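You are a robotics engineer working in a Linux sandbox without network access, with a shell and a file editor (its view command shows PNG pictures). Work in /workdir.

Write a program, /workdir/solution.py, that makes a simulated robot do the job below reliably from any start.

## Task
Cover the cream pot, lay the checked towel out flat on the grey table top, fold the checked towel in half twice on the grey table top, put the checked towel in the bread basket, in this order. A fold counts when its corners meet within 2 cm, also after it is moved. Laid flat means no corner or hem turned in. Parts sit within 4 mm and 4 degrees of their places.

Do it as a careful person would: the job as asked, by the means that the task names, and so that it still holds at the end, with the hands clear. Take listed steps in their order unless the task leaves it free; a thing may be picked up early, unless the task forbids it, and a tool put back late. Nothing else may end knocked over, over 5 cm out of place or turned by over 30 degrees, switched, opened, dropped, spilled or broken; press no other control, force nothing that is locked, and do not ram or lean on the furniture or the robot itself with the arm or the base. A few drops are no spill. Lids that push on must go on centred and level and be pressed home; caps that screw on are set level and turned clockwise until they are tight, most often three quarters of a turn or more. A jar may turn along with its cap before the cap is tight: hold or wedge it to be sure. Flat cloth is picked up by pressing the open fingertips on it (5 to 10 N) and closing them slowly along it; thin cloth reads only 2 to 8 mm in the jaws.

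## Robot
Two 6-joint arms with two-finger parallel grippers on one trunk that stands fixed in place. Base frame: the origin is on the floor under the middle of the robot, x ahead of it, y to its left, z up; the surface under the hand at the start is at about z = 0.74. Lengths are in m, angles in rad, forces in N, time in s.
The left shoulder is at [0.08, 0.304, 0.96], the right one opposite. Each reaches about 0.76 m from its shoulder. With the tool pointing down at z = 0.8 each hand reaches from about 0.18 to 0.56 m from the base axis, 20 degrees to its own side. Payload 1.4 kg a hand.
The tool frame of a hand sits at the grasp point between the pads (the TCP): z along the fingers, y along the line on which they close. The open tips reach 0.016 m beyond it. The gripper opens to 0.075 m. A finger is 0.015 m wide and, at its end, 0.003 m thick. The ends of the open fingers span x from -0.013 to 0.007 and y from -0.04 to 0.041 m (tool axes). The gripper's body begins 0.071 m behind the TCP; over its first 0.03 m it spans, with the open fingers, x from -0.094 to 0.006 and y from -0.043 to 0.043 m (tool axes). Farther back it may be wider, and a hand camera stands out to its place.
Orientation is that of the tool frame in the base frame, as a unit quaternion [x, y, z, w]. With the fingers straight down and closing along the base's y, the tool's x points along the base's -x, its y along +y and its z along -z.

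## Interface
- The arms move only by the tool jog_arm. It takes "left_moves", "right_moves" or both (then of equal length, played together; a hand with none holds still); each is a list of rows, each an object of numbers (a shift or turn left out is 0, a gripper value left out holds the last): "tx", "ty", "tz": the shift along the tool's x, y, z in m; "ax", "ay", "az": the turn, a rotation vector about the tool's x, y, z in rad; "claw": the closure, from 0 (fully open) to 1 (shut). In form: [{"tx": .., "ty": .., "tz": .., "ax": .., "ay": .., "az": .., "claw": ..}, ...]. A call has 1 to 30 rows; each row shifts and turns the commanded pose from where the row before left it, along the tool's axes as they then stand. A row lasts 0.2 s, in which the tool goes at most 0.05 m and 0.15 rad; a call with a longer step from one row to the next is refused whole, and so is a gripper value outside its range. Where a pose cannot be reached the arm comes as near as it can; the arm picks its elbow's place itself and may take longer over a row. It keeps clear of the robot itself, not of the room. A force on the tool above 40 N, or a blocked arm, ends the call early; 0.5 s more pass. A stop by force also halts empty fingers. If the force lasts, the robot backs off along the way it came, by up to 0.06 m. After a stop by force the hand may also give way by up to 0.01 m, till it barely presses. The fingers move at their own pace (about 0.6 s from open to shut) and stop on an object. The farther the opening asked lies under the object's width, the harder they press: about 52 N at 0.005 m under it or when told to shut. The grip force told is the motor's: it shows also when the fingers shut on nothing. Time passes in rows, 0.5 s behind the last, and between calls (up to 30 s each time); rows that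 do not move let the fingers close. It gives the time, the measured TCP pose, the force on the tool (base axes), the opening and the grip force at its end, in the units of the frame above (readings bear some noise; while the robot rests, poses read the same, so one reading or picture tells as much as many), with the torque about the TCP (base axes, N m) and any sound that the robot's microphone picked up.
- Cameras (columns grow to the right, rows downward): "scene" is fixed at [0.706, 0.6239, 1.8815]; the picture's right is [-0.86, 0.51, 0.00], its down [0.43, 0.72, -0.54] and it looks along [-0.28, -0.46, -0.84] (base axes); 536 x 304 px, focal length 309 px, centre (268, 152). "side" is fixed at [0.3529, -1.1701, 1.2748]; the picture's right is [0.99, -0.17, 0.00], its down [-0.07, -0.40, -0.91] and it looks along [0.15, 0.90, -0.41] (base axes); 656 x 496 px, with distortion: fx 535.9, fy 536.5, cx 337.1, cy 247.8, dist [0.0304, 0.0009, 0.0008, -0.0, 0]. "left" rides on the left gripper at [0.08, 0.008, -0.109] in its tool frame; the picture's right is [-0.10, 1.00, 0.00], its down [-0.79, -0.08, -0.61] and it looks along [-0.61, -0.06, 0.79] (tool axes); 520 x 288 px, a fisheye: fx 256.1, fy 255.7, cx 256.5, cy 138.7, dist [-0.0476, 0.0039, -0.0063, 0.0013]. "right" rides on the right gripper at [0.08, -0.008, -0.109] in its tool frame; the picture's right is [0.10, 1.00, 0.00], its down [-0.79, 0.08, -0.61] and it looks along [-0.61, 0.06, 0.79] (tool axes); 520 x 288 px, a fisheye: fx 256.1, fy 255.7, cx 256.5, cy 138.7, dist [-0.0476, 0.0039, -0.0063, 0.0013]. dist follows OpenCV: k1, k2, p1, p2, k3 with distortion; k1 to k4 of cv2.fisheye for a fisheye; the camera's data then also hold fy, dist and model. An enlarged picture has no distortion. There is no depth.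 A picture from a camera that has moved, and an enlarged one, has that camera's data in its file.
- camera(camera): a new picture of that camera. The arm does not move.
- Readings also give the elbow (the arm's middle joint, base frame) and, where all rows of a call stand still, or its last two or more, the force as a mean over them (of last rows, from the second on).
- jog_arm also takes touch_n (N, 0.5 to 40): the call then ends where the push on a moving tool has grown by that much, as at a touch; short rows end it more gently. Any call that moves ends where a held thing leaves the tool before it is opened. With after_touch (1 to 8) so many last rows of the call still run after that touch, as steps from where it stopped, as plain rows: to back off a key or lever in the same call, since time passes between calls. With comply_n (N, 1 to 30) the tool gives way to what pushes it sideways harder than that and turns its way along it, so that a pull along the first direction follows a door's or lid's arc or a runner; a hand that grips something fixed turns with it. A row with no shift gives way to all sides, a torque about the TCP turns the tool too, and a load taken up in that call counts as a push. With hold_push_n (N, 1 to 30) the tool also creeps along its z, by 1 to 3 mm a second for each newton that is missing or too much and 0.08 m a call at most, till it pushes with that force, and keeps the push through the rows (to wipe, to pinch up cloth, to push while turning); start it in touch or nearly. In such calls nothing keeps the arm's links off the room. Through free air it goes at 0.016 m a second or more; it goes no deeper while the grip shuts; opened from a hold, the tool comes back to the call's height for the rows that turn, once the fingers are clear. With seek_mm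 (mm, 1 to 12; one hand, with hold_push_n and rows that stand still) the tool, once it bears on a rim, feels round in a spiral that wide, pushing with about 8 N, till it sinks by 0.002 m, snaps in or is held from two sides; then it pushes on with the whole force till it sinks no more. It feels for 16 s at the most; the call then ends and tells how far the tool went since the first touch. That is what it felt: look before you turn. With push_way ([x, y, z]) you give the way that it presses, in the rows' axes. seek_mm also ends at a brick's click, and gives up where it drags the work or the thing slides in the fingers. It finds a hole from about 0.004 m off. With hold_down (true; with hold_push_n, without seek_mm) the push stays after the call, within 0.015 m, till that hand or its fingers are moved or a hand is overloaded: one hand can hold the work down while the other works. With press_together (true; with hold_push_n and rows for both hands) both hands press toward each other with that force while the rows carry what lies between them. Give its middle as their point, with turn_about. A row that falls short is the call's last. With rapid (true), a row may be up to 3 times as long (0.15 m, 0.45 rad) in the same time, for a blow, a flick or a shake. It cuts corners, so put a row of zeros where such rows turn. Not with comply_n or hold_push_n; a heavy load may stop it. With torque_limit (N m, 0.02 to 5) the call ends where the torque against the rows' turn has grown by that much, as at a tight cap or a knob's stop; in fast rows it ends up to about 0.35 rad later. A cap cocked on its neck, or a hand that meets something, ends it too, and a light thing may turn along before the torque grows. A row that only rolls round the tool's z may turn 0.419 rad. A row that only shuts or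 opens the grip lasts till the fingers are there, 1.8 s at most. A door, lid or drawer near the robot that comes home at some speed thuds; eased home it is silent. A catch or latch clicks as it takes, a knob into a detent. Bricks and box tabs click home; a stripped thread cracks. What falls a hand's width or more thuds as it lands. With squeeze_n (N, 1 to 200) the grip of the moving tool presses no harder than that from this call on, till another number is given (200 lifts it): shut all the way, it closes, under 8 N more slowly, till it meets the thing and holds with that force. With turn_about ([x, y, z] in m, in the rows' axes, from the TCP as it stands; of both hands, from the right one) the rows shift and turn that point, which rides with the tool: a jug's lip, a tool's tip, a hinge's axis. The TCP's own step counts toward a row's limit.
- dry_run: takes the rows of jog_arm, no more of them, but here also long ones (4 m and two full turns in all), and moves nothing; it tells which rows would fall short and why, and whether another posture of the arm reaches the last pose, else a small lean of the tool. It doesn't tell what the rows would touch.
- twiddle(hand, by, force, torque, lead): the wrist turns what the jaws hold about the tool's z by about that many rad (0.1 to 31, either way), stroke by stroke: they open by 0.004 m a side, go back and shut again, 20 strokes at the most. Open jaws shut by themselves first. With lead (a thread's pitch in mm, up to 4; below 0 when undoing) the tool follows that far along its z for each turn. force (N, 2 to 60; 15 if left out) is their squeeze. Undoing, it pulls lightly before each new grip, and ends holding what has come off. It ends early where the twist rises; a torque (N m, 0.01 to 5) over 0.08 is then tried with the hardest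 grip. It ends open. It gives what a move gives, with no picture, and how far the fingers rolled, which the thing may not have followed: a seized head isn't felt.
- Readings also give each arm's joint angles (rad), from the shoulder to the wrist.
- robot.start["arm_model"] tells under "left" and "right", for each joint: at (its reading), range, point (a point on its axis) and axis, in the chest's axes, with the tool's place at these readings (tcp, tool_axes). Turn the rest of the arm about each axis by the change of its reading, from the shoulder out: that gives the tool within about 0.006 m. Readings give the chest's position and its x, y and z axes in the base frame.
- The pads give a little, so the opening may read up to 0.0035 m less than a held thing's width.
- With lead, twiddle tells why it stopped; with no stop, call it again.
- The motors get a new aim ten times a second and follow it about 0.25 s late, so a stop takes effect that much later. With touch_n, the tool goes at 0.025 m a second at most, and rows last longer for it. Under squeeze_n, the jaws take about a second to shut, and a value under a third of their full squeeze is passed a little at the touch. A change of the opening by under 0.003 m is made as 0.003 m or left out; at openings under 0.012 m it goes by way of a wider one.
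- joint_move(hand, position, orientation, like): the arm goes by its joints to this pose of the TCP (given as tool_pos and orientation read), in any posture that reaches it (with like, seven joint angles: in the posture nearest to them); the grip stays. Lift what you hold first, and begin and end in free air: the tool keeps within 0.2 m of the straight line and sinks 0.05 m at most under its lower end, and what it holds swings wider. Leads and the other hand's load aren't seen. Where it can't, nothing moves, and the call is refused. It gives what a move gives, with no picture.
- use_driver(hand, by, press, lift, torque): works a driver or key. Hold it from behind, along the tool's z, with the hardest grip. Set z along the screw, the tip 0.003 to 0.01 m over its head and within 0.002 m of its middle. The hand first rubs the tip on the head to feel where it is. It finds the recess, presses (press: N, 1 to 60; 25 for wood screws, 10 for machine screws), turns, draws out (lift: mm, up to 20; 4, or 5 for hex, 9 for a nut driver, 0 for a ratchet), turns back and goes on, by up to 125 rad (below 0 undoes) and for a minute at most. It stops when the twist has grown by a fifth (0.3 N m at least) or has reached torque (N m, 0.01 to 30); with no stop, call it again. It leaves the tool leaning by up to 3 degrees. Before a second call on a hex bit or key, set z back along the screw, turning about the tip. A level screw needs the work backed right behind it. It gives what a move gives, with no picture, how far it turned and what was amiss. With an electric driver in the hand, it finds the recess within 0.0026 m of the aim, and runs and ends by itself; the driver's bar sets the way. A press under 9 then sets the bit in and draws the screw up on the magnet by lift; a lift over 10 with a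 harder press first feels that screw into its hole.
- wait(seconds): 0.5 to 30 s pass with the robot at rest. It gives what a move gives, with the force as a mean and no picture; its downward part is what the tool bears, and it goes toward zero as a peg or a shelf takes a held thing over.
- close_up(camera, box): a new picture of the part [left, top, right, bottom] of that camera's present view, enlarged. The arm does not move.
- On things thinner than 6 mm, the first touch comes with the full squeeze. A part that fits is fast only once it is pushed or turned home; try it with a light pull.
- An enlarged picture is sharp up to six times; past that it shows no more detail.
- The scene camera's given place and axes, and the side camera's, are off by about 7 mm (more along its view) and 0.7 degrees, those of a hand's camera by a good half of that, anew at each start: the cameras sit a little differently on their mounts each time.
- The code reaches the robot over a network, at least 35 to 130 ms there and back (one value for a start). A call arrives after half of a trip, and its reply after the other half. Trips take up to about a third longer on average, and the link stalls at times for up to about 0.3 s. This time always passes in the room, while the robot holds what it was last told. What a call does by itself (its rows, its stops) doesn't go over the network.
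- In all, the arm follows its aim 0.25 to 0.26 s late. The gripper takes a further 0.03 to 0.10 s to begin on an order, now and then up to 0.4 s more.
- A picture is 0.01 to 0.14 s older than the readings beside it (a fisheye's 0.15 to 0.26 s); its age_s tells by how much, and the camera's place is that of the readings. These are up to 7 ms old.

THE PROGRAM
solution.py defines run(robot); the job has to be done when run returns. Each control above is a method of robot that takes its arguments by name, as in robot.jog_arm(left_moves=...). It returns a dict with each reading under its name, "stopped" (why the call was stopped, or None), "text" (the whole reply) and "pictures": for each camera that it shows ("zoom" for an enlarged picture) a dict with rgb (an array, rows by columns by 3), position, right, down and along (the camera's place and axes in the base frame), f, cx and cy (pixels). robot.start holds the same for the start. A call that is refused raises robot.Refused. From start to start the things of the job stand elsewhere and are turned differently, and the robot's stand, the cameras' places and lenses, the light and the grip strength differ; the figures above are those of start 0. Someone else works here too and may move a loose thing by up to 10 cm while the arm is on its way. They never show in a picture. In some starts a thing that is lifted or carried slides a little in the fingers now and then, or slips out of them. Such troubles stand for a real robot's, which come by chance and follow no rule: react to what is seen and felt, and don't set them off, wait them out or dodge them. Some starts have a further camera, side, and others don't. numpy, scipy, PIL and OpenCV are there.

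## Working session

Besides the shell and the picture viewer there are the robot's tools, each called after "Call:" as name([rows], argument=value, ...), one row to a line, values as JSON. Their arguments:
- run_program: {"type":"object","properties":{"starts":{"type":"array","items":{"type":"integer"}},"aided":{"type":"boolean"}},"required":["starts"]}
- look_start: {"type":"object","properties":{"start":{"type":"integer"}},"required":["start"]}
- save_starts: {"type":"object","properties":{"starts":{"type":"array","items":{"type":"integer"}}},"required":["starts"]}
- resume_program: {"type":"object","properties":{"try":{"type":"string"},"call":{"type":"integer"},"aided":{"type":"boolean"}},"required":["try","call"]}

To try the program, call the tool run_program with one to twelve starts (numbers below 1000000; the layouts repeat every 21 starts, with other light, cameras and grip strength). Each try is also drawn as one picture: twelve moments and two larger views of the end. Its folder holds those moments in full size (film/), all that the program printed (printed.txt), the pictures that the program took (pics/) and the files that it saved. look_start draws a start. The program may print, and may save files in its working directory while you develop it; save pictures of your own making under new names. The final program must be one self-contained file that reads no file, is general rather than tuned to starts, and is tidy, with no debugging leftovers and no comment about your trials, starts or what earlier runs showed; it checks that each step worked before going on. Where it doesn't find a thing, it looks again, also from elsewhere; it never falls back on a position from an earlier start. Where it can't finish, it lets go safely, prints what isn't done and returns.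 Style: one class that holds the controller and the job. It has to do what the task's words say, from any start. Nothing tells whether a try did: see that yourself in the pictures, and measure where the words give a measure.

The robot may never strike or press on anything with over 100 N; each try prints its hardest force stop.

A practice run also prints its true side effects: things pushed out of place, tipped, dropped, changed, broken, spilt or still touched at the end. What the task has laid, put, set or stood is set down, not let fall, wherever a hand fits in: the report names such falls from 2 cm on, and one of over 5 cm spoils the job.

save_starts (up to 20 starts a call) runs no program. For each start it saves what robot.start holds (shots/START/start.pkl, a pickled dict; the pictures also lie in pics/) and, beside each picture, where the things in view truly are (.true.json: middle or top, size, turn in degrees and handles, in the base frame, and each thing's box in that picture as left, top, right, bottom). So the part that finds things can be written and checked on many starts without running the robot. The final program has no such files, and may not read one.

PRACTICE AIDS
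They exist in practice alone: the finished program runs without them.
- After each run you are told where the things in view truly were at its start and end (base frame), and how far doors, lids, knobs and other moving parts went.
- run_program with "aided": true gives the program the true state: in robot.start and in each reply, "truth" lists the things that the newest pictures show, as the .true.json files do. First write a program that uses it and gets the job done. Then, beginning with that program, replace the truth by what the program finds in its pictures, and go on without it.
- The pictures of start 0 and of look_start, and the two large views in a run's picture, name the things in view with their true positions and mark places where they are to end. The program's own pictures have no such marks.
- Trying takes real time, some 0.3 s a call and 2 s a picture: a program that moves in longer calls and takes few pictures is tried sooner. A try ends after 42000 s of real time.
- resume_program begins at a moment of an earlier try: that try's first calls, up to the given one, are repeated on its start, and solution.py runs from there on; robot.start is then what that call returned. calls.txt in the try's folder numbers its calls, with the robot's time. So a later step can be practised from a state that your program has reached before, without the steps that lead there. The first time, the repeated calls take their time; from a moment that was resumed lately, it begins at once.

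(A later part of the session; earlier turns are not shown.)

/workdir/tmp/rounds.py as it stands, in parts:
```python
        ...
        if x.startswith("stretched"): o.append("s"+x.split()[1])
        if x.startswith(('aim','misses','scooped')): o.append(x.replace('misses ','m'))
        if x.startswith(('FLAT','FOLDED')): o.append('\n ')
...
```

Call:
run_program(starts=[126,141,130,128,131,133,136,146,138,145,142,143], aided=true)

```text
start 126: the program ran to its end; ended at 647 s after 381 calls; force stops 0; side effects: none; picture: runs/061_start126/film.png
truly, at the start (base frame, m): sour cream lid middle [0.564, 0.436, 0.765], turned 175.0 degrees; checked towel middle [0.34, 0.402, 0.764], its own corners [[0.261, 0.333, 0.741], [0.258, 0.469, 0.741], [0.307, 0.421, 0.779], [0.361, 0.315, 0.741]], 23% lying open; grey table top top [0.485, -0.025, 0.74], turned -90.0 degrees; basket top [0.345, -0.363, 0.745], turned -99.0 degrees; serving board middle [0.535, 0.33, 0.744], turned -90.0 degrees; sour cream pot middle [0.535, 0.28, 0.775], turned -90.0 degrees
truly, at the end (base frame, m): sour cream lid middle [0.537, 0.28, 0.814], turned 149.0 degrees; checked towel middle [0.438, 0.371, 0.755], its own corners [[0.332, 0.212, 0.741], [0.462, 0.599, 0.74], [0.379, 0.457, 0.746], [0.45, 0.223, 0.742]], 29% lying open; grey table top top [0.485, -0.025, 0.74], turned -90.0 degrees; basket top [0.345, -0.363, 0.745], turned -99.0 degrees; serving board middle [0.535, 0.33, 0.744], turned -90.0 degrees; sour cream pot middle [0.535, 0.28, 0.775], turned -90.0 degrees
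truly, parts that move: door lever turns from 0 (shut) to 40 (open) degrees: -0 at the start, -0 to -0 on the way, -0 at the end

start 141: the program ran to its end; ended at 700 s after 449 calls; force stops 0; side effects: none; picture: runs/061_start141/film.png
truly, at the start (base frame, m): sour cream lid middle [0.497, 0.336, 0.765], turned 163.0 degrees; checked towel middle [0.305, 0.372, 0.763], its own corners [[0.214, 0.316, 0.741], [0.216, 0.463, 0.753], [0.29, 0.398, 0.779], [0.321, 0.267, 0.778]], 21% lying open; grey table top top [0.485, -0.125, 0.74], turned -90.0 degrees; basket top [0.304, -0.402, 0.745], turned -90.0 degrees; sour cream pot middle [0.535, 0.18, 0.775], turned -90.0 degrees; serving board middle [0.535, 0.23, 0.744], turned -90.0 degrees
truly, at the end (base frame, m): sour cream lid middle [0.537, 0.18, 0.814], turned 147.0 degrees; checked towel middle [0.255, 0.14, 0.754], its own corners [[0.268, -0.051, 0.741], [0.218, 0.386, 0.741], [0.35, 0.32, 0.746], [0.331, -0.028, 0.741]], 31% lying open; grey table top top [0.485, -0.125, 0.74], turned -90.0 degrees; basket top [0.304, -0.402, 0.745], turned -90.0 degrees; serving board middle [0.535, 0.23, 0.744], turned -90.0 degrees; sour cream pot middle [0.535, 0.18, 0.775], turned -90.0 degrees
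truly, parts that move: pink bun box left front ear turns from 90 (shut) to 0 (open) degrees: -0 at the start, -0 to -0 on the way, -0 at the end; pink bun box left inner wall turns from 90 (shut) to 0 (open) degrees: 0 at the start, 0 to 0 on the way, 0 at the end; pink bun box left wall top turns from 90 (shut) to 0 (open) degrees: 0 at the start, 0 to 0 on the way, 0 at the end; pink bun box left outer wall turns from 90 (shut) to 0 (open) degrees: 0 at the start, 0 to 0 on the way, 0 at the end; pink bun box left back ear turns from 90 (shut) to 0 (open) degrees: 0 at the start, 0 to 0 on the way, 0 at the end; pink bun box back wall turns from 90 (shut) to 0 (open) degrees: -0 at the start, -0 to -0 on the way, -0 at the end; pink bun box lid turns from 90 (shut) to 0 (open) degrees: -0 at the start, -0 to -0 on the way, -0 at the end; pink bun box left lid wing turns from 90 (shut) to 0 (open) degrees: 0 at the start, 0 to 0 on the way, 0 at the end

start 130: the program ran to its end; ended at 665 s after 423 calls; force stops 0; side effects: none; picture: runs/061_start130/film.png
truly, at the start (base frame, m): sour cream lid middle [0.647, 0.035, 0.764], turned -70.0 degrees; checked towel middle [0.376, 0.101, 0.765], its own corners [[0.293, 0.037, 0.741], [0.307, 0.173, 0.741], [0.348, 0.123, 0.782], [0.389, -0.002, 0.744]], 19% lying open; grey table top top [0.535, -0.375, 0.74], turned -90.0 degrees; basket top [0.401, -0.687, 0.745], turned -73.0 degrees; sour cream pot middle [0.585, -0.07, 0.775], turned -90.0 degrees
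truly, at the end (base frame, m): sour cream lid middle [0.585, -0.068, 0.814], turned -79.0 degrees; checked towel middle [0.404, -0.703, 0.749], its own corners [[0.531, -0.764, 0.753], [0.534, -0.753, 0.753], [0.528, -0.752, 0.766], [0.522, -0.767, 0.754]], 27% lying open; grey table top top [0.535, -0.375, 0.74], turned -90.0 degrees; basket top [0.401, -0.687, 0.745], turned -73.0 degrees; bread basket middle [0.401, -0.687, 0.762], turned -73.0 degrees
truly, parts that move: pink bun box left wall top turns from 90 (shut) to 0 (open) degrees: 0 at the start, 0 to 0 on the way, 0 at the end; pink bun box left back ear turns from 90 (shut) to 0 (open) degrees: 0 at the start, 0 to 0 on the way, 0 at the end; pink bun box left outer wall turns from 90 (shut) to 0 (open) degrees: 0 at the start, 0 to 0 on the way, 0 at the end; pink bun box left inner wall turns from 90 (shut) to 0 (open) degrees: 0 at the start, 0 to 0 on the way, 0 at the end; pink bun box left front ear turns from 90 (shut) to 0 (open) degrees: -0 at the start, -0 to -0 on the way, -0 at the end; pink bun box back wall turns from 90 (shut) to 0 (open) degrees: -0 at the start, -0 to -0 on the way, -0 at the end; pink bun box left lid wing turns from 90 (shut) to 0 (open) degrees: 0 at the start, 0 to 0 on the way, 0 at the end; pink bun box front wall turns from 90 (shut) to 0 (open) degrees: 0 at the start, 0 to 0 on the way, 0 at the end

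start 128: the program ran to its end; ended at 664 s after 414 calls; force stops 0; side effects: none; picture: runs/061_start128/film.png
truly, at the start (base frame, m): sour cream lid middle [0.733, 0.29, 0.764], turned -97.0 degrees; checked towel middle [0.494, 0.298, 0.765], its own corners [[0.417, 0.232, 0.741], [0.419, 0.377, 0.742], [0.475, 0.317, 0.791], [0.504, 0.2, 0.75]], 19% lying open; grey table top top [0.635, -0.175, 0.74], turned -90.0 degrees; basket top [0.483, -0.495, 0.745], turned -96.0 degrees; sour cream pot middle [0.685, 0.13, 0.775], turned -90.0 degrees; serving board middle [0.685, 0.18, 0.744], turned -90.0 degrees
truly, at the end (base frame, m): sour cream lid middle [0.687, 0.13, 0.814], turned -109.0 degrees; checked towel middle [0.476, -0.497, 0.749], its own corners [[0.563, -0.601, 0.746], [0.574, -0.595, 0.753], [0.575, -0.598, 0.747], [0.573, -0.597, 0.746]], 26% lying open; grey table top top [0.635, -0.175, 0.74], turned -90.0 degrees; basket top [0.483, -0.495, 0.745], turned -96.0 degrees; bread basket middle [0.483, -0.495, 0.762], turned -96.0 degrees
truly, parts that move: pink bun box left front ear turns from 90 (shut) to 0 (open) degrees: -0 at the start, -0 to -0 on the way, -0 at the end; pink bun box front wall turns from 90 (shut) to 0 (open) degrees: 0 at the start, 0 to 0 on the way, 0 at the end; pink bun box right front ear turns from 90 (shut) to 0 (open) degrees: -0 at the start, -0 to -0 on the way, -0 at the end

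start 131: the program ran to its end; ended at 657 s after 453 calls; force stops 0; side effects: none; picture: runs/061_start131/film.png
truly, at the start (base frame, m): sour cream lid middle [0.607, 0.198, 0.767], turned 103.0 degrees; checked towel middle [0.442, 0.264, 0.763], its own corners [[0.34, 0.231, 0.748], [0.397, 0.352, 0.741], [0.428, 0.301, 0.78], [0.428, 0.161, 0.767]], 23% lying open; grey table top top [0.585, -0.225, 0.74], turned -90.0 degrees; basket top [0.441, -0.519, 0.745], turned -89.0 degrees; sour cream pot middle [0.635, 0.08, 0.775], turned -90.0 degrees; serving board middle [0.635, 0.13, 0.744], turned -90.0 degrees
truly, at the end (base frame, m): sour cream lid middle [0.637, 0.08, 0.814], turned 93.0 degrees; checked towel middle [0.396, -0.257, 0.762], its own corners [[0.512, -0.247, 0.741], [0.512, -0.286, 0.741], [0.539, -0.278, 0.741], [0.436, -0.265, 0.742]], 15% lying open; grey table top top [0.585, -0.225, 0.74], turned -90.0 degrees; basket top [0.441, -0.519, 0.745], turned -89.0 degrees; serving board middle [0.635, 0.13, 0.744], turned -90.0 degrees; sour cream pot middle [0.635, 0.08, 0.775], turned -90.0 degrees

start 133: the program ran to its end; ended at 688 s after 444 calls; force stops 0; side effects: none; picture: runs/061_start133/film.png
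truly, at the start (base frame, m): sour cream lid middle [0.681, 0.192, 0.767], turned -133.0 degrees; checked towel middle [0.442, 0.176, 0.763], its own corners [[0.347, 0.139, 0.741], [0.395, 0.268, 0.741], [0.433, 0.195, 0.793], [0.418, 0.067, 0.768]], 21% lying open; grey table top top [0.585, -0.225, 0.74], turned -90.0 degrees; basket top [0.45, -0.525, 0.745], turned -87.0 degrees
truly, at the end (base frame, m): sour cream lid middle [0.64, 0.08, 0.814], turned -146.0 degrees; checked towel middle [0.448, -0.523, 0.748], its own corners [[0.545, -0.618, 0.746], [0.553, -0.61, 0.752], [0.555, -0.614, 0.748], [0.552, -0.612, 0.746]], 26% lying open; grey table top top [0.585, -0.225, 0.74], turned -90.0 degrees; basket top [0.45, -0.525, 0.745], turned -87.0 degrees; bread basket middle [0.45, -0.525, 0.762], turned -87.0 degrees
truly, parts that move: pink bun box left front ear turns from 90 (shut) to 0 (open) degrees: -0 at the start, -0 to -0 on the way, -0 at the end; pink bun box front wall turns from 90 (shut) to 0 (open) degrees: 0 at the start, 0 to 0 on the way, 0 at the end

start 136: the program ran to its end; ended at 176 s after 139 calls; force stops 0; side effects: none; picture: runs/061_start136/film.png
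truly, at the start (base frame, m): sour cream lid middle [0.6, 0.283, 0.767], turned 45.0 degrees; checked towel middle [0.43, 0.27, 0.761], its own corners [[0.332, 0.233, 0.741], [0.371, 0.376, 0.749], [0.411, 0.306, 0.776], [0.431, 0.162, 0.774]], 22% lying open; grey table top top [0.585, -0.125, 0.74], turned -90.0 degrees; basket top [0.445, -0.453, 0.745], turned -67.0 degrees; sour cream pot middle [0.635, 0.18, 0.775], turned -90.0 degrees; serving board middle [0.635, 0.23, 0.744], turned -90.0 degrees
truly, at the end (base frame, m): sour cream lid middle [0.572, 0.286, 0.764], turned 44.0 degrees; checked towel middle [0.43, 0.27, 0.761], its own corners [[0.332, 0.233, 0.741], [0.371, 0.376, 0.749], [0.411, 0.306, 0.776], [0.431, 0.162, 0.774]], 22% lying open; grey table top top [0.585, -0.125, 0.74], turned -90.0 degrees; basket top [0.445, -0.453, 0.745], turned -67.0 degrees; serving board middle [0.635, 0.23, 0.744], turned -90.0 degrees; sour cream pot middle [0.635, 0.18, 0.775], turned -90.0 degrees; bread basket middle [0.445, -0.453, 0.762], turned -67.0 degrees; steamer leaflet middle [0.864, 0.11, 0.883], turned -90.0 degrees
the lid does not sit on the pot")
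RuntimeError: the lid does not sit on the pot

start 146: the program ran to its end; ended at 648 s after 415 calls; force stops 0; side effects: none; picture: runs/061_start146/film.png
truly, at the start (base frame, m): sour cream lid middle [0.655, 0.297, 0.767], turned -70.0 degrees; checked towel middle [0.46, 0.344, 0.765], its own corners [[0.368, 0.3, 0.741], [0.396, 0.435, 0.742], [0.442, 0.376, 0.788], [0.453, 0.243, 0.763]], 22% lying open; grey table top top [0.585, -0.125, 0.74], turned -90.0 degrees; basket top [0.412, -0.449, 0.745], turned -87.0 degrees; sour cream pot middle [0.635, 0.18, 0.775], turned -90.0 degrees; serving board middle [0.635, 0.23, 0.744], turned -90.0 degrees
truly, at the end (base frame, m): sour cream lid middle [0.637, 0.18, 0.814], turned -82.0 degrees; checked towel middle [0.461, 0.09, 0.749], its own corners [[0.212, 0.12, 0.737], [0.546, 0.309, 0.741], [0.534, 0.078, 0.741], [0.438, -0.098, 0.741]], 57% lying open; grey table top top [0.585, -0.125, 0.74], turned -90.0 degrees; basket top [0.412, -0.449, 0.745], turned -87.0 degrees; serving board middle [0.635, 0.23, 0.744], turned -90.0 degrees; sour cream pot middle [0.635, 0.18, 0.775], turned -90.0 degrees

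start 138: the program ran to its end; ended at 756 s after 472 calls; force stops 0; side effects: none; picture: runs/061_start138/film.png
truly, at the start (base frame, m): sour cream lid middle [0.605, 0.341, 0.767], turned -136.0 degrees; checked towel middle [0.402, 0.344, 0.763], its own corners [[0.329, 0.272, 0.741], [0.31, 0.407, 0.745], [0.363, 0.37, 0.787], [0.438, 0.247, 0.776]], 21% lying open; grey table top top [0.535, -0.075, 0.74], turned -90.0 degrees; basket top [0.373, -0.436, 0.745], turned -82.0 degrees; sour cream pot middle [0.585, 0.23, 0.775], turned -90.0 degrees; serving board middle [0.585, 0.28, 0.744], turned -90.0 degrees
truly, at the end (base frame, m): sour cream lid middle [0.587, 0.23, 0.814], turned -149.0 degrees; checked towel middle [0.369, -0.442, 0.748], its own corners [[0.48, -0.524, 0.746], [0.483, -0.516, 0.753], [0.488, -0.515, 0.753], [0.487, -0.516, 0.752]], 27% lying open; grey table top top [0.535, -0.075, 0.74], turned -90.0 degrees; basket top [0.373, -0.436, 0.745], turned -82.0 degrees; bread basket middle [0.373, -0.436, 0.762], turned -82.0 degrees; serving board middle [0.585, 0.28, 0.744], turned -90.0 degrees; sour cream pot middle [0.585, 0.23, 0.775], turned -90.0 degrees; kefir jar lid middle [0.42, -0.732, 0.747], turned 90.0 degrees

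start 145: the program ran to its end; ended at 658 s after 378 calls; force stops 0; side effects: none; picture: runs/061_start145/film.png
truly, at the start (base frame, m): sour cream lid middle [0.643, 0.276, 0.764], turned 166.0 degrees; checked towel middle [0.368, 0.281, 0.764], its own corners [[0.287, 0.219, 0.742], [0.299, 0.348, 0.741], [0.341, 0.303, 0.793], [0.409, 0.178, 0.759]], 20% lying open; grey table top top [0.535, -0.175, 0.74], turned -90.0 degrees; basket top [0.379, -0.512, 0.745], turned -89.0 degrees; sour cream pot middle [0.585, 0.13, 0.775], turned -90.0 degrees; serving board middle [0.585, 0.18, 0.744], turned -90.0 degrees
truly, at the end (base frame, m): sour cream lid middle [0.587, 0.131, 0.814], turned 154.0 degrees; checked towel middle [0.317, 0.12, 0.749], its own corners [[0.461, -0.085, 0.75], [0.316, 0.328, 0.761], [0.311, 0.33, 0.772], [0.304, -0.067, 0.762]], 45% lying open; grey table top top [0.535, -0.175, 0.74], turned -90.0 degrees; basket top [0.379, -0.512, 0.745], turned -89.0 degrees; serving board middle [0.585, 0.18, 0.744], turned -90.0 degrees; sour cream pot middle [0.585, 0.13, 0.775], turned -90.0 degrees

start 142: the program ran to its end; ended at 671 s after 427 calls; force stops 0; side effects: none; picture: runs/061_start142/film.png
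truly, at the start (base frame, m): sour cream lid middle [0.645, 0.432, 0.765], turned -166.0 degrees; checked towel middle [0.445, 0.362, 0.764], its own corners [[0.348, 0.319, 0.741], [0.383, 0.454, 0.741], [0.459, 0.396, 0.792], [0.467, 0.262, 0.772]], 21% lying open; grey table top top [0.585, -0.025, 0.74], turned -90.0 degrees; basket top [0.44, -0.322, 0.745], turned -110.0 degrees; sour cream pot middle [0.635, 0.28, 0.775], turned -90.0 degrees; serving board middle [0.635, 0.33, 0.744], turned -90.0 degrees; bread basket middle [0.44, -0.322, 0.762], turned -110.0 degrees
truly, at the end (base frame, m): sour cream lid middle [0.637, 0.279, 0.814], turned -177.0 degrees; checked towel middle [0.326, 0.238, 0.756], its own corners [[0.211, 0.132, 0.741], [0.364, 0.395, 0.742], [0.317, 0.468, 0.759], [0.306, 0.056, 0.741]], 27% lying open; grey table top top [0.585, -0.025, 0.74], turned -90.0 degrees; basket top [0.44, -0.313, 0.745], turned -110.0 degrees; serving board middle [0.635, 0.33, 0.744], turned -90.0 degrees; sour cream pot middle [0.635, 0.28, 0.775], turned -90.0 degrees

start 143: the program ran to its end; ended at 764 s after 470 calls; force stops 0; side effects: none; picture: runs/061_start143/film.png
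truly, at the start (base frame, m): sour cream lid middle [0.695, 0.179, 0.764], turned -11.0 degrees; checked towel middle [0.459, 0.22, 0.766], its own corners [[0.377, 0.162, 0.741], [0.391, 0.302, 0.741], [0.451, 0.236, 0.799], [0.473, 0.118, 0.763]], 19% lying open; grey table top top [0.585, -0.225, 0.74], turned -90.0 degrees; basket top [0.441, -0.586, 0.745], turned -103.0 degrees
truly, at the end (base frame, m): sour cream lid middle [0.638, 0.081, 0.814], turned -22.0 degrees; checked towel middle [0.44, -0.587, 0.749], its own corners [[0.519, -0.703, 0.748], [0.537, -0.661, 0.749], [0.527, -0.691, 0.755], [0.517, -0.702, 0.747]], 27% lying open; grey table top top [0.585, -0.225, 0.74], turned -90.0 degrees; basket top [0.441, -0.586, 0.745], turned -103.0 degrees; bread basket middle [0.441, -0.586, 0.762], turned -103.0 degrees
```

```bash
cd /workdir; sed -i "s/if x.startswith(('aim','misses','scooped'))/if x.startswith('slide'): o.append('slide')\n        if x.startswith(('misses','scooped'))/; s/x\[:110\]/x[:120]/" tmp/rounds.py; OMP_NUM_THREADS=1 python3 tmp/rounds.py 061 | cut -c1-240
```

```text
126 layout 0 [35] TROUBLE lid the lid is not where it was =0.23@84 
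  106s ] s0.561 s0.442 toward(142) =0.27@154 
  225s ] s0.414 s0.42 toward(195) =0.32@207 
  332s (0.39,T,F)] s0.407 toward(225) =0.32@237 
  383s ] s0.547 [289] TROUBLE the towel lies out of reach =0.53@301 
  503s ] s0.432 s0.558 [369] TROUBLE the towel's corner is not in view =0.29@381 
  646s ]
128 layout 2 =0.19@71 
  90s ] s0.466 [121] TROUBLE the towel's corner is not in view =0.33@133 
  204s ] s0.583 s0.427 toward(192) =0.4@204 
  332s ] s0.578 s0.431 toward(246) =0.75@258 
  432s (0.99,T,T),(0.5,F,T)] s0.43 away(276) =0.94@288 
  486s (1.04,F,T),(0.83,T,F)] slide =0.96@300 
  [300] FLAT m{L-2.6,R-2.6} 
  [331] FOLDED 0.519 [11. 10.] WORST 4 GAP [[2,0,3],[3,-3,5],[0,-475,-2],[-1,478,0]] m{R-0.5} 
  [376] FOLDED 0.255 [10.9  6.1] WORST 15 GAP [[6,-14,-1],[0,-5,6],[3,-8,-8],[3,-1,1]] scooped 0.0032 
  [405] FOLDED 0.276 [ 9.9 16.6] WORST 13 GAP [[-10,-4,0],[-1,3,6],[-11,-6,-7],[2,-1,1]] [414] DONE
130 layout 4 =0.19@72 
  94s ] s0.47 s0.396 toward(131) =0.39@143 
  222s ] s0.582 s0.44 toward(184) =0.34@196 
  320s ] s0.498 s0.425 toward(239) =0.69@251 
  423s (0.64,F,F),(0.58,T,T),(0.36,F, s0.438 away(269) =0.95@281 
  471s (1.09,F,T),(0.8,T,F)] slide =0.99@293 
  488s (1.05,F,T),(1.01,T,T)] slide =1.0@305 
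  [305] FLAT m{L1.4,R-4.2} m{R-2.1} 
  [340] FOLDED 0.533 [13.7 10. ] WORST 10 GAP [[-7,-1,0],[-3,-10,-4],[-4,-454,11],[0,463,-7]] m{R2.4} 
  [386] FOLDED 0.255 [16.8 -1.1] WORST 16 GAP [[3,10,-1],[-4,9,-11],[9,-5,-5],[-2,6,15]] scooped 0.0031 
  [415] FOLDED 0.299 [24.8 22.8] WORST 18 GAP [[9,3,-1],[6,-1,-13],[-3,-11,0],[6,15,12]] [423] DONE
131 layout 5 =0.23@72 
  89s ] s0.547 s0.426 toward(130) =0.68@142 
  206s (0.89,T,T)] s0.44 away(161) =0.96@173 
  [173] FLAT m{L0.7,R-4.4} m{R-2.9} 
  [211] FOLDED 0.536 [14.3 18. ] WORST 8 GAP [[-3,-5,0],[-4,-7,-1],[7,-472,0],[-6,474,1]] m{R-0.4} 
  [253] FOLDED 0.271 [17.1 16.2] WORST 20 GAP [[6,7,5],[-17,10,-6],[18,-3,-11],[5,0,22]] scooped 0.0032 
  [282] FOLDED 0.279 [15.9 14.5] WORST 16 GAP [[8,0,3],[0,5,-1],[-2,-12,0],[10,7,4]] [291] DONE =0.27@306 
  438s ] [326] TROUBLE the towel lies out of reach =0.15@337 
  488s ] [355] TROUBLE the towel lies out of reach =0.17@366 
  530s ] [384] TROUBLE the towel lies out of reach =0.16@395 
  572s ] [413] TROUBLE the towel lies out of reach =0.15@424 
  614s ] [442] TROUBLE the towel lies out of reach =0.15@453 
  656s ]
133 layout 7 =0.21@74 
  96s ] s0.57 s0.545 s0.511 s0.394 toward(191) =0.36@203 
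  343s ] s0.581 s0.436 toward(245) =0.72@257 
  434s (0.88,T,T),(0.57,F,T)] s0.442 away(276) =0.99@288 
  [288] FLAT m{L-3.9,R-3.9} m{L4.6,R-3.5} m{L-4.1,R-5.3} m{L-2.0,R4.1} 
  [341] FOLDED 0.531 [ 7.2 21.2] WORST 6 GAP [[3,-5,4],[2,-1,2],[8,-476,2],[-7,472,0]] m{R-6.3} m{R-7.8} m{R-4.1} m{R-3.0} 
  [407] FOLDED 0.264 [ 9.6 15.8] WORST 16 GAP [[10,-13,-2],[0,-7,1],[5,-7,-5],[5,1,2]] scooped 0.003 
  [435] FOLDED 0.273 [10.1 15.2] WORST 11 GAP [[-7,-6,0],[-2,4,4],[-8,-8,-6],[3,-2,2]] [444] DONE
136 layout 10 [42] TROUBLE lid a move fell short (stopped in row 4 (left hand): the held thing left the tool; the commanded pose is now the [60] TROUBLE lid a move fell short (stopped in row 1 (left hand): the held thing left the tool; the 
138 layout 12 =0.21@72 
  90s ] s0.58 s0.403 toward(132) =0.39@144 
  220s ] s0.505 s0.326 s0.584 s0.394 toward(219) =0.68@231 
  395s (0.72,T,T)] s0.432 away(248) =0.93@260 
  439s (0.84,T,F)] s0.434 toward(278) =0.7@290 
  486s (0.93,T,F)] s0.419 toward(307) =0.7@319 
  538s (1.02,T,T)] s0.441 away(338) =0.97@350 
  [350] FLAT m{L-5.7,R-3.9} m{L-1.4,R-2.5} 
  [389] FOLDED 0.519 [10.9 14.5] WORST 7 GAP [[7,-2,9],[5,-2,-1],[-4,-476,7],[6,476,3]] m{R-1.6} 
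  [434] FOLDED 0.265 [11.7 13. ] WORST 11 GAP [[6,-9,-7],[0,-10,-3],[4,1,-6],[2,0,2]] scooped 0.0031 
  [463] FOLDED 0.275 [10.6 18.6] WORST 12 GAP [[-7,-8,-6],[-5,-1,0],[-3,-8,-7],[1,1,1]] [472] DONE
141 layout 15 =0.21@75 
  93s ] s0.579 s0.412 toward(132) =0.68@144 
  215s (1.01,T,T),(0.4,F,F)] s0.427 away(161) =0.94@173 
  [173] FLAT m{L-4.0,R-5.4} m{L-7.2,R-3.1} m{L2.7} 
  [217] FOLDED 0.529 [16.7  6.2] WORST 4 GAP [[-4,-2,-1],[-3,-3,-1],[13,-474,0],[-14,475,0]] m{R2.5} 
  [263] FOLDED 0.256 [18.6 -1.9] WORST 19 GAP [[0,9,3],[-16,8,-1],[15,-3,-15],[1,4,19]] scooped 0.0058 
  [293] FOLDED 0.256 [17.1 10.4] WORST 18 GAP [[10,3,4],[3,4,-2],[-3,-10,-1],[10,9,7]] [302] DONE =0.24@317 
  457s ] s0.293 [366] TROUBLE the towel's corner is not in view =0.27@378 
  567s ] s0.411 s0.439 toward(437) =0.31@449 
  699s ]
142 layout 16 =0.21@73 
  92s ] s0.497 s0.442 toward(133) =0.69@145 
  215s (0.95,T,T),(0.61,F,F)] s0.438 away(162) =0.99@174 
  [174] FLAT m{L-0.6,R-1.6} 
  [205] FOLDED 0.533 [15.5 11.1] WORST 6 GAP [[-6,-2,0],[-2,-3,-7],[-9,-476,-3],[5,477,10]] m{R0.4} 
  [252] FOLDED 0.265 [18.4 11.2] WORST 34 GAP [[-2,11,5],[-29,9,-8],[30,-1,-17],[-3,3,30]] scooped 0.0031 
  [282] FOLDED 0.282 [14.5 19.8] WORST 14 GAP [[7,1,4],[8,11,-7],[-5,-6,0],[4,-4,11]] [291] DONE =0.26@306 
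  445s ] [338] TROUBLE the towel lies out of reach =0.12@355 
  540s ] s0.427 s0.416 toward(415) =0.27@427 
  671s ]
143 layout 17 =0.19@71 
  91s ] s0.576 s0.429 toward(132) =0.4@144 
  223s ] s0.55 s0.447 s0.543 s0.576 s0.431 toward(247) =0.65@259 
  440s (0.66,T,T)] s0.427 away(278) =0.87@290 
  496s (0.77,T,F),(0.59,F,F)] s0.426 toward(307) =0.75@319 
  546s (0.98,T,T)] s0.434 away(337) =0.95@349 
  [349] FLAT m{L-2.4,R-6.4} m{R0.8} 
  [386] FOLDED 0.537 [17. 12.] WORST 36 GAP [[-1,-5,0],[-36,-2,0],[39,-471,6],[-4,468,-6]] m{R-2.8} 
  [432] FOLDED 0.273 [16.7 12.1] WORST 44 GAP [[3,2,1],[-36,11,-6],[43,-11,-3],[-4,2,10]] scooped 0.0032 
  [461] FOLDED 0.289 [22.1 20. ] WORST 46 GAP [[2,-1,1],[10,30,-6],[-18,-42,-1],[10,11,8]] [470] DONE
145 layout 19 =0.2@72 
  87s ] s0.515 s0.445 s0.564 s0.447 s0.548 [198] TROUBLE the towel has slipped from the jaws =0.32@215 
  364s ] s0.514 s0.45 s0.524 s0.44 toward(306) =0.51@318 
  555s (0.32,T,F)] s0.422 toward(337) =0.71@349 
  612s (0.5,F,F)] s0.42 toward(366) =0.45@378 
  658s (0.36,T,F)]
146 layout 20 =0.22@74 
  93s ] s0.553 s0.417 toward(133) =0.77@145 
  228s (0.98,T,T),(0.46,F,F)] slide =0.76@157 
  245s (1.03,T,T),(0.99,F,T)] slide =0.99@169 
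  [169] FLAT m{L-2.2,R-4.0} m{R0.3} 
  [206] FOLDED 0.539 [16.8 16.9] WORST 4 GAP [[-3,-1,-1],[-4,-2,-1],[-2,-478,3],[3,479,-3]] m{R1.5} 
  [251] FOLDED 0.27 [16.  10.5] WORST 22 GAP [[2,10,0],[-10,11,-6],[14,-8,-4],[-2,7,10]] scooped 0.0032 
  [280] FOLDED 0.29 [19. 19.] WORST 21 GAP [[8,2,1],[5,8,-4],[-3,-16,-4],[6,10,9]] [289] DONE =0.27@304 
  448s ] [336] TROUBLE the towel lies out of reach =0.14@353 
  533s ] s0.358 [403] TROUBLE the towel's corner is not in view =0.57@415 
  647s ]
```

```bash
cd /workdir; cp -r src src_061; cut -c1-250 runs/061_start136/out.txt | head -70; cat tmp/z.py
```

```text
[0 0s 0r] layout 10
[24 20s 92r] calibrated 3003
[25 20s 106r] blue [0.64  0.174] [0.596 0.282] [0.728 0.59  1.   ]
[25 20s 109r] table [ 0.574 -0.128 -0.012] 0.23
[25 20s 109r]   ERR [-11.     -3.     -0.674]
[25 20s 113r] basket [ 0.434 -0.443  0.355] True
[25 20s 113r]   ERR [-10.997   9.588  -2.635]
[25 20s 119r] board [ 0.629  0.231 -0.02 ] 0.003024234296346612 True
[32 44s 171r] blue [0.636 0.18 ] [0.596 0.286] [1. 1. 1.]
[32 44s 173r] inspected [0.631 0.184 0.802 0.    0.   ] [ 0.597  0.286  0.754  0.008 -0.006] 1.0 1.0
[32 44s 173r]   TRUE [0.635, 0.18, 0.775] [0.6, 0.283, 0.767] 0
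[37 50s 188r] lid near [ 0.597  0.288  0.752  0.    -0.029] 1.0 0.58
[40 54s 198r] lid grip 0.0204 [0.003 0.    0.001]
[42 56s 209r] !! stopped: stopped in row 4 (left hand): the held thing left the tool; the commanded pose is now the measured one
[42 56s 209r] TROUBLE lid a move fell short (stopped in row 4 (left hand): the held thing left the tool; the commanded pose is now the measured one)
[50 66s 238r] blue [0.634 0.18 ] [0.584 0.288] [1. 1. 1.]
[50 66s 239r] inspected [0.631 0.183 0.802 0.    0.   ] [ 0.591  0.287  0.754  0.002 -0.   ] 1.0 1.0
[50 66s 239r]   TRUE [0.635, 0.18, 0.775] [0.594, 0.285, 0.767] 0
[55 72s 254r] lid near [ 0.59   0.29   0.752 -0.004 -0.021] 1.0 0.58
[58 76s 265r] lid grip 0.0204 [0.002 0.    0.001]
[60 78s 273r] !! stopped: stopped in row 1 (left hand): the held thing left the tool; the commanded pose is now the measured one
[60 78s 273r] TROUBLE lid a move fell short (stopped in row 1 (left hand): the held thing left the tool; the commanded pose is now the measured one)
[68 88s 302r] blue [0.634 0.178] [0.564 0.288] [1. 1. 1.]
[68 88s 302r] inspected [0.63  0.183 0.803 0.    0.   ] [ 0.571  0.289  0.752  0.027 -0.169] 1.0 0.88
[68 88s 302r]   TRUE [0.635, 0.18, 0.775] [0.572, 0.286, 0.764] 11
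[73 93s 318r] lid near [ 0.57   0.292  0.748  0.025 -0.17 ] 0.6 0.58
[73 93s 318r] TROUBLE lid the lid is not where it was
[81 103s 344r] blue [0.636 0.178] [0.564 0.288] [1. 1. 1.]
[81 103s 345r] inspected [0.63  0.183 0.802 0.    0.   ] [ 0.571  0.289  0.753  0.024 -0.159] 1.0 0.9
[81 103s 345r]   TRUE [0.635, 0.18, 0.775] [0.572, 0.286, 0.764] 11
[86 109s 359r] lid near [ 0.57   0.291  0.748  0.022 -0.172] 0.6 0.58
[86 109s 359r] TROUBLE lid the lid is not where it was
[94 120s 386r] blue [0.636 0.18 ] [0.572 0.288] [1. 1. 1.]
[94 120s 387r] inspected [0.631 0.183 0.802 0.    0.   ] [ 0.571  0.289  0.753  0.023 -0.164] 1.0 0.91
[94 120s 387r]   TRUE [0.635, 0.18, 0.775] [0.572, 0.286, 0.764] 11
[99 126s 403r] lid near [ 0.57   0.292  0.748  0.022 -0.17 ] 0.6 0.58
[99 126s 403r] TROUBLE lid the lid is not where it was
[107 136s 431r] blue [0.636 0.18 ] [0.566 0.288] [1. 1. 1.]
[107 136s 432r] inspected [0.63  0.184 0.803 0.    0.   ] [ 0.571  0.289  0.753  0.024 -0.165] 1.0 0.9
[107 136s 432r]   TRUE [0.635, 0.18, 0.775] [0.572, 0.286, 0.764] 11
[112 142s 448r] lid near [ 0.57   0.291  0.748  0.022 -0.172] 0.6 0.58
[112 142s 448r] TROUBLE lid the lid is not where it was
[120 152s 479r] blue [0.636 0.178] [0.564 0.288] [1. 1. 1.]
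[120 152s 479r] inspected [0.631 0.183 0.802 0.    0.   ] [ 0.571  0.289  0.752  0.025 -0.164] 1.0 0.89
[120 152s 479r]   TRUE [0.635, 0.18, 0.775] [0.572, 0.286, 0.764] 11
[124 157s 493r] lid near [ 0.57   0.292  0.748  0.024 -0.17 ] 0.6 0.58
[124 157s 493r] TROUBLE lid the lid is not where it was
[132 167s 523r] blue [0.636 0.178] [0.564 0.288] [1. 1. 1.]
[132 167s 524r] inspected [0.63  0.183 0.803 0.    0.   ] [ 0.571  0.289  0.753  0.023 -0.162] 1.0 0.9
[132 167s 524r]   TRUE [0.635, 0.18, 0.775] [0.572, 0.286, 0.764] 11
[137 173s 541r] lid near [ 0.57   0.292  0.748  0.021 -0.17 ] 0.62 0.58
[137 173s 541r] TROUBLE lid the lid is not where it was
Traceback (most recent call last):
  File "solution.py", line 1630, in run
    try: experiment(R)
         ~~~~~~~~~~^^^
  File "solution.py", line 1698, in experiment
    J.work(); R.say('DONE'); J.survey=lambda:None; J.cover_pot=lambda:None
    ~~~~~~^^
  File "solution.py", line 1566, in work
    self.cover_pot()
    ~~~~~~~~~~~~~~^^
  File "solution.py", line 930, in cover_pot
    raise RuntimeError("the lid does not sit on the pot")
RuntimeError: the lid does not sit on the pot
[139 176s 549r] end
"""raw pictures: z.py RUN COLS s:calls (a call means the latest picture at or before it)"""
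import sys; sys.path.insert(0,'.')
from dev import *
ims=[]; cols=int(sys.argv[2])
for a in sys.argv[3:]:
    s,ii=a.split(':'); L=log(f'{sys.argv[1]}_start{s}')
    for i in map(int,ii.split(',')):
        j=max(q for q in range(1,i+1) if L[q][0] in('camera','close_up')); P=L[j][2]['pictures']; p=P.get('zoom') or P[L[j][1]['camera']]
        im=p['rgb'][...,::-1].copy(); ims.append(label(im,f"{s}:{j} {L[j][1]['camera']}"))
os.path.exists('tmp/m.png') and os.remove('tmp/m.png'); mont(ims,'tmp/m.png',cols,1560//cols)
```

```bash
cd /workdir; export OMP_NUM_THREADS=1; grep -h "lid near\|lid held\|pot near" runs/061_start1[2-4]*/out.txt | grep -v "0.57 " | cut -c1-120 | awk '{print}' | grep "lid near" ; sed -n 8,22p runs/061_start126/out.txt | cut -c1-200; python3 tmp/z.py 061 4 136:37,55,64,66,68,73 126:30,35; sed -n 1,141p src/25_things.py
```

```text
[35 50s 194r] lid near [ 0.564  0.436  0.752 -0.225 -0.003] 0.0 0.5
[46 64s 239r] lid near [ 0.616  0.524  0.74   0.01  -0.028] 1.0 0.6
[49 67s 247r] lid near [ 0.616  0.525  0.74   0.012 -0.031] 1.0 0.6
[35 50s 186r] lid near [ 0.727  0.292  0.747 -0.153  0.078] 0.97 0.88
[37 52s 195r] lid near [ 0.649  0.037  0.751 -0.008  0.192] 1.0 0.88
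[37 51s 168r] lid near [ 0.598  0.206  0.754 -0.016 -0.002] 0.83 0.68
[37 54s 207r] lid near [ 0.677  0.2    0.753 -0.002 -0.03 ] 1.0 0.65
[37 50s 188r] lid near [ 0.597  0.288  0.752  0.    -0.029] 1.0 0.58
[55 72s 254r] lid near [ 0.59   0.29   0.752 -0.004 -0.021] 1.0 0.58
[37 52s 202r] lid near [ 0.596  0.349  0.754  0.012 -0.002] 1.0 0.5
[37 52s 182r] lid near [ 0.486  0.338  0.757 -0.207 -0.06 ] 1.0 0.5
[40 54s 189r] lid near [ 0.487  0.337  0.757 -0.206 -0.063] 1.0 0.5
[36 52s 197r] lid near [ 0.637  0.436  0.753 -0.25  -0.029] 1.0 0.58
[37 52s 213r] lid near [0.691 0.184 0.747 0.003 0.211] 1.0 0.95
[35 48s 193r] lid near [ 0.637  0.281  0.752 -0.094  0.153] 1.0 0.65
[37 52s 191r] lid near [ 0.65   0.302  0.756  0.006 -0.006] 1.0 0.52
[25 20s 122r] board [ 0.532  0.327 -0.001] -0.01145676641044099 True
[32 46s 180r] blue [0.54 0.28] [0.568 0.434] [1. 1. 1.]
[32 46s 181r] inspected [ 0.535  0.285  0.8   -0.     0.   ] [ 0.564  0.436  0.752 -0.225 -0.003] 1.0 0.99
[32 46s 181r]   TRUE [0.535, 0.28, 0.775] [0.564, 0.436, 0.765] 13
[35 50s 194r] lid near [ 0.564  0.436  0.752 -0.225 -0.003] 0.0 0.5
[35 50s 194r] TROUBLE lid the lid is not where it was
[43 60s 225r] blue [0.538 0.278] [0.606 0.514] [1. 1. 1.]
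[43 60s 225r] inspected [0.535 0.284 0.8   0.    0.   ] [ 0.618  0.518  0.746  0.014 -0.028] 1.0 1.0
[43 60s 225r]   TRUE [0.535, 0.28, 0.775] [0.617, 0.518, 0.759] 0
[46 64s 239r] lid near [ 0.616  0.524  0.74   0.01  -0.028] 1.0 0.6
[49 67s 247r] lid near [ 0.616  0.525  0.74   0.012 -0.031] 1.0 0.6
[52 70s 255r] lid grip 0.0209 [0.001 0.    0.   ]
[55 74s 271r] lid held [ 0.536  0.38   0.835 -0.004  0.016] 1.0 [-0.001 -0.     0.   ]
[55 74s 271r]   TRUE [0.535, 0.28, 0.775] [0.537, 0.377, 0.852] 3
[59 78s 289r] pot near [ 0.533  0.282  0.799 -0.     0.   ] 0.86 [-1.792 -1.845 -1.748]
    # ------------------------------------------------------------------ finding the table, the basket, the pot and its lid

    @staticmethod
    def blueness(view):
        logs = np.log(cv2.GaussianBlur(view["rgb"].astype(np.float32), (0, 0), 0.8) + 6)
        return logs[..., 2] - logs[..., 0]

    def blue_in(self, view, margin):
        """The pixels that are bluer than the grey things by a margin."""
        blue = self.blueness(view)
        lit = view["rgb"][..., 2] > 0.42 * np.median(view["rgb"][..., 2][abs(blue - 0.1) < 0.25])
        return lit & (blue > np.median(blue[abs(blue - 0.1) < 0.25]) + margin)

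    def mapped(self, view, values, height):
        """A picture's values laid on the map at some height, and where the picture shows the map at all."""
        pixels = project(view, at_height(GRID, height)).astype(np.float32)
        seen = cv2.remap(1 - self.hidden(view), pixels, None, cv2.INTER_NEAREST) > 0
        return cv2.remap(values.astype(np.float32), pixels, None, cv2.INTER_LINEAR, borderMode=cv2.BORDER_REPLICATE), seen

    def find_rectangle(self, views, height, half, belongs, guess, reach):
        """Middle and turn of a rectangle, and how well it shows.

        belongs tells, from 0 to 1, which points are of it, given their blueness and lightness beside the table's.
        """
        votes, weights = 0, 0.2
        for view in views:
            blue, seen = self.mapped(view, self.blueness(view), height)
            light = self.mapped(view, np.log(view["rgb"].mean(2) + 6), height)[0]
            bare = seen & (norm(GRID - [0.5, 0.05]) < 0.2) & (abs(blue - 0.15) < 0.35)
            if bare.sum() > 500:
                weight = seen * (0.3 / norm(at_height(GRID, height) - view["position"]))
                vote = belongs(blue - np.median(blue[bare]), light - np.median(light[bare]))
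                # What stands high enlarges a thing in some views, so a vote against counts more.
                weight *= 2 - 1.5 * vote
                votes, weights = votes + weight * (2 * vote - 1), weights + weight
        sides = np.repeat(1j**np.arange(4), 24)
        outline = sides * (1 + 1j * np.tile(np.linspace(-0.85, 0.85, 24), 4))
        outline = outline.real * half[0] + 1j * outline.imag * half[1]
        best, lever = np.array(guess, float), np.array([1, 1, 1 / max(half)])
        for step in (0.02, 0.005, 0.001):
            blurred = ndimage.gaussian_filter(votes / weights, (0.4 * step + 0.002) / CELL)
            poses = best + np.array(list(itertools.product(*(np.arange(-far, far + 1e-6, size) for far, size in zip(reach, step * lever)))))
            scores = 0
            for sign in (1, -1):
                points = poses[:, :1] + 1j * poses[:, 1:2] + np.exp(1j * poses[:, 2:]) * (outline - sign * (step + 0.004) * sides)
                scores += sign * on_map(blurred, np.stack([points.real, points.imag], -1)).mean(1) / 2
            best, reach = poses[scores.argmax()], 1.2 * step * lever
        return best, scores.max()

    def find_table(self, views):
        pose, shown = self.find_rectangle(views, TABLE_Z, TABLE_HALF, lambda blue, light: np.exp(-(blue / 0.11)**2 - (light / 0.9)**4), [0.6, 0, 0], [0.2, 0.5, 1])
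        self.table_middle, self.table_turn = pose[:2], pose[2]
        self.note("table", pose, round(shown, 2))
        return shown > 0.1

    def find_wooden(self, views, height, half, guess, reach):
        """A wooden rectangle's pose, its corners on the table, and whether it shows."""
        pose, shown = self.find_rectangle(views, height, half, lambda blue, _: np.clip(-2 * blue - 0.3, 0, 1), np.r_[guess, self.table_turn], reach)
        return pose, self.on_table(pose[:2] + (SIGNS * half) @ np.array([way(pose[2]), across(way(pose[2]))])), shown > 0.15

    def find_basket(self, views):
        pose, corners, shows = self.find_wooden(views, BASKET_TOP, BASKET_HALF, self.spot(-0.05, 0), [0.25, 0.5, 0.8])
        self.note("basket", pose, shows)
        if shows:
            self.basket, self.basket_edge = pose, corners[:, 1].max()
        return shows

    def find_board(self, views):
        pose, corners, shows = self.find_wooden(views, TABLE_Z + 0.006, BOARD_HALF, self.pot[:2], [0.06, 0.1, 0.45])
        self.board = pose if shows else np.r_[self.pot[:2] + BOARD_HALF[1] / 2 * across(way(self.table_turn)), self.table_turn]
        self.board_edge = corners[:, 0].min() if shows else self.on_table(self.pot)[0] - BOARD_HALF[0]
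        self.note("board", pose, self.board_edge, shows)

    def agreed(self, views, masks, height, radius):
        """How well the views agree, for each point of the map, that a disc at some height lies within their masks."""
        maps = [self.mapped(view, mask, height) for view, mask in zip(views, masks)]
        share = sum(values * seen for values, seen in maps) / np.maximum(sum(seen for _, seen in maps), 2)
        return cv2.filter2D(share**2, -1, disc(radius) / disc(radius).sum())

    def blue_things(self, views):
        """Rough poses of the pot and of its lid, from where all views agree on solid blue or on cream within blue."""
        blues = [self.blue_in(view, 0.35) for view in views]
        solids = [blue.astype(np.uint8) for blue in blues]
        for solid in solids:
            for contour in cv2.findContours(solid, cv2.RETR_EXTERNAL, cv2.CHAIN_APPROX_SIMPLE)[0]:
                cv2.fillConvexPoly(solid, cv2.convexHull(contour), 1)
        low, high = (self.agreed(views, solids, height, 0.028) for height in (TABLE_Z + 0.017, POT_RIM - 0.012))
        cream = low * self.agreed(views, [solid & ~blue for solid, blue in zip(solids, blues)], POT_RIM - 0.008, 0.016)
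        is_open = cream.max() > 0.15
        best = np.unravel_index((low * high + 3 * is_open * cream).argmax(), low.shape)
        pot = np.r_[GRID[best], POT_RIM, 0, 0]
        if high[best] < 0.15:
            return None, None
        if not is_open:
            return pot, pot.copy()
        others = [solid & ~silhouette(view, round_body(POT, pot)) for view, solid in zip(views, solids)]
        low = self.agreed(views, others, TABLE_Z + 0.017, 0.028) * (norm(GRID - pot[:2]) > 0.06)
        self.note("blue", pot[:2], GRID.reshape(-1, 2)[low.argmax()], np.array([high[best], cream.max(), low.max()]))
        return pot, np.r_[GRID.reshape(-1, 2)[low.argmax()], TABLE_Z + 0.013, 0, 0] if low.max() > 0.3 else None

    def fit_round(self, views, shape, guess, tilting, rising=0.01, cover=None):
        """Fit a round blue thing to its outlines. Returns its pose and the share of the outlines that fits.

        The first ring shows badly, so an outline counts only where another ring is outermost.
        tilting and rising tell how unsure the guess is; cover holds the points of a thing in front.
        """
        ways = way(np.linspace(0, 2 * np.pi, 48, endpoint=False))
        spread = np.r_[0.02, 0.02, rising, tilting, tilting, [0.002 * (len(views) > 1)] * 3 * len(views)]
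        scales = [view["f"] / norm(view["position"] - guess[:3]) for view in views]
        covers = [self.hidden(view) > 0 if cover is None else ndimage.binary_dilation(silhouette(view, cover), iterations=6) for view in views]
        masks = []
        for view, covered in zip(views, covers):
            patches = ndimage.label(ndimage.binary_opening(self.blue_in(view, 0.27) & ~covered, iterations=2))[0]
            inside = patches[silhouette(view, round_body(shape, guess))]
            masks.append((patches > 0) & np.isin(patches, np.flatnonzero(np.bincount(inside) > 0.03 * len(inside))))

        def bodies(errors):
            return round_body(shape, guess + (errors * spread)[:5]) + (errors * spread)[5:].reshape(-1, 1, 1, 3)

        def misses(errors):
            return np.concatenate([((project(view, body) @ ways).max((0, 1)) - bound)[usable] / scale
                                   for view, body, scale, (bound, usable) in zip(views, bodies(errors), scales, bounds)])

        def cost(errors, margin):
            miss = misses(errors)
            return np.r_[np.sign(miss) * np.sqrt(np.log1p((6 * miss / margin)**2)), errors]

        errors = np.zeros(len(spread))
        for margin in (0.015, 0.012, 0.008, 0.005, 0.003):
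            bounds = []
            for view, mask, covered, body, scale in zip(views, masks, covers, bodies(errors), scales):
                blot = np.argwhere(mask & (ndimage.distance_transform_edt(~silhouette(view, body)) < margin * scale))[:, ::-1]
                if len(blot) < 100:
                    return guess, 0.0
                pixels = project(view, body).reshape(-1, 2)
                outermost = (pixels @ ways).argmax(0)
                in_sight = ndimage.map_coordinates(ndimage.binary_erosion(~covered, iterations=3), pixels[outermost].T[::-1], order=0)
                bounds.append(((blot @ ways).max(0) + 0.5, in_sight & (outermost >= body.shape[1])))
            errors = least_squares(cost, errors, args=(margin,), max_nfev=15).x
        return guess + (errors * spread)[:5], (abs(misses(errors)) < 0.0012).sum() / max(len(misses(errors)), 14 * len(views))
```

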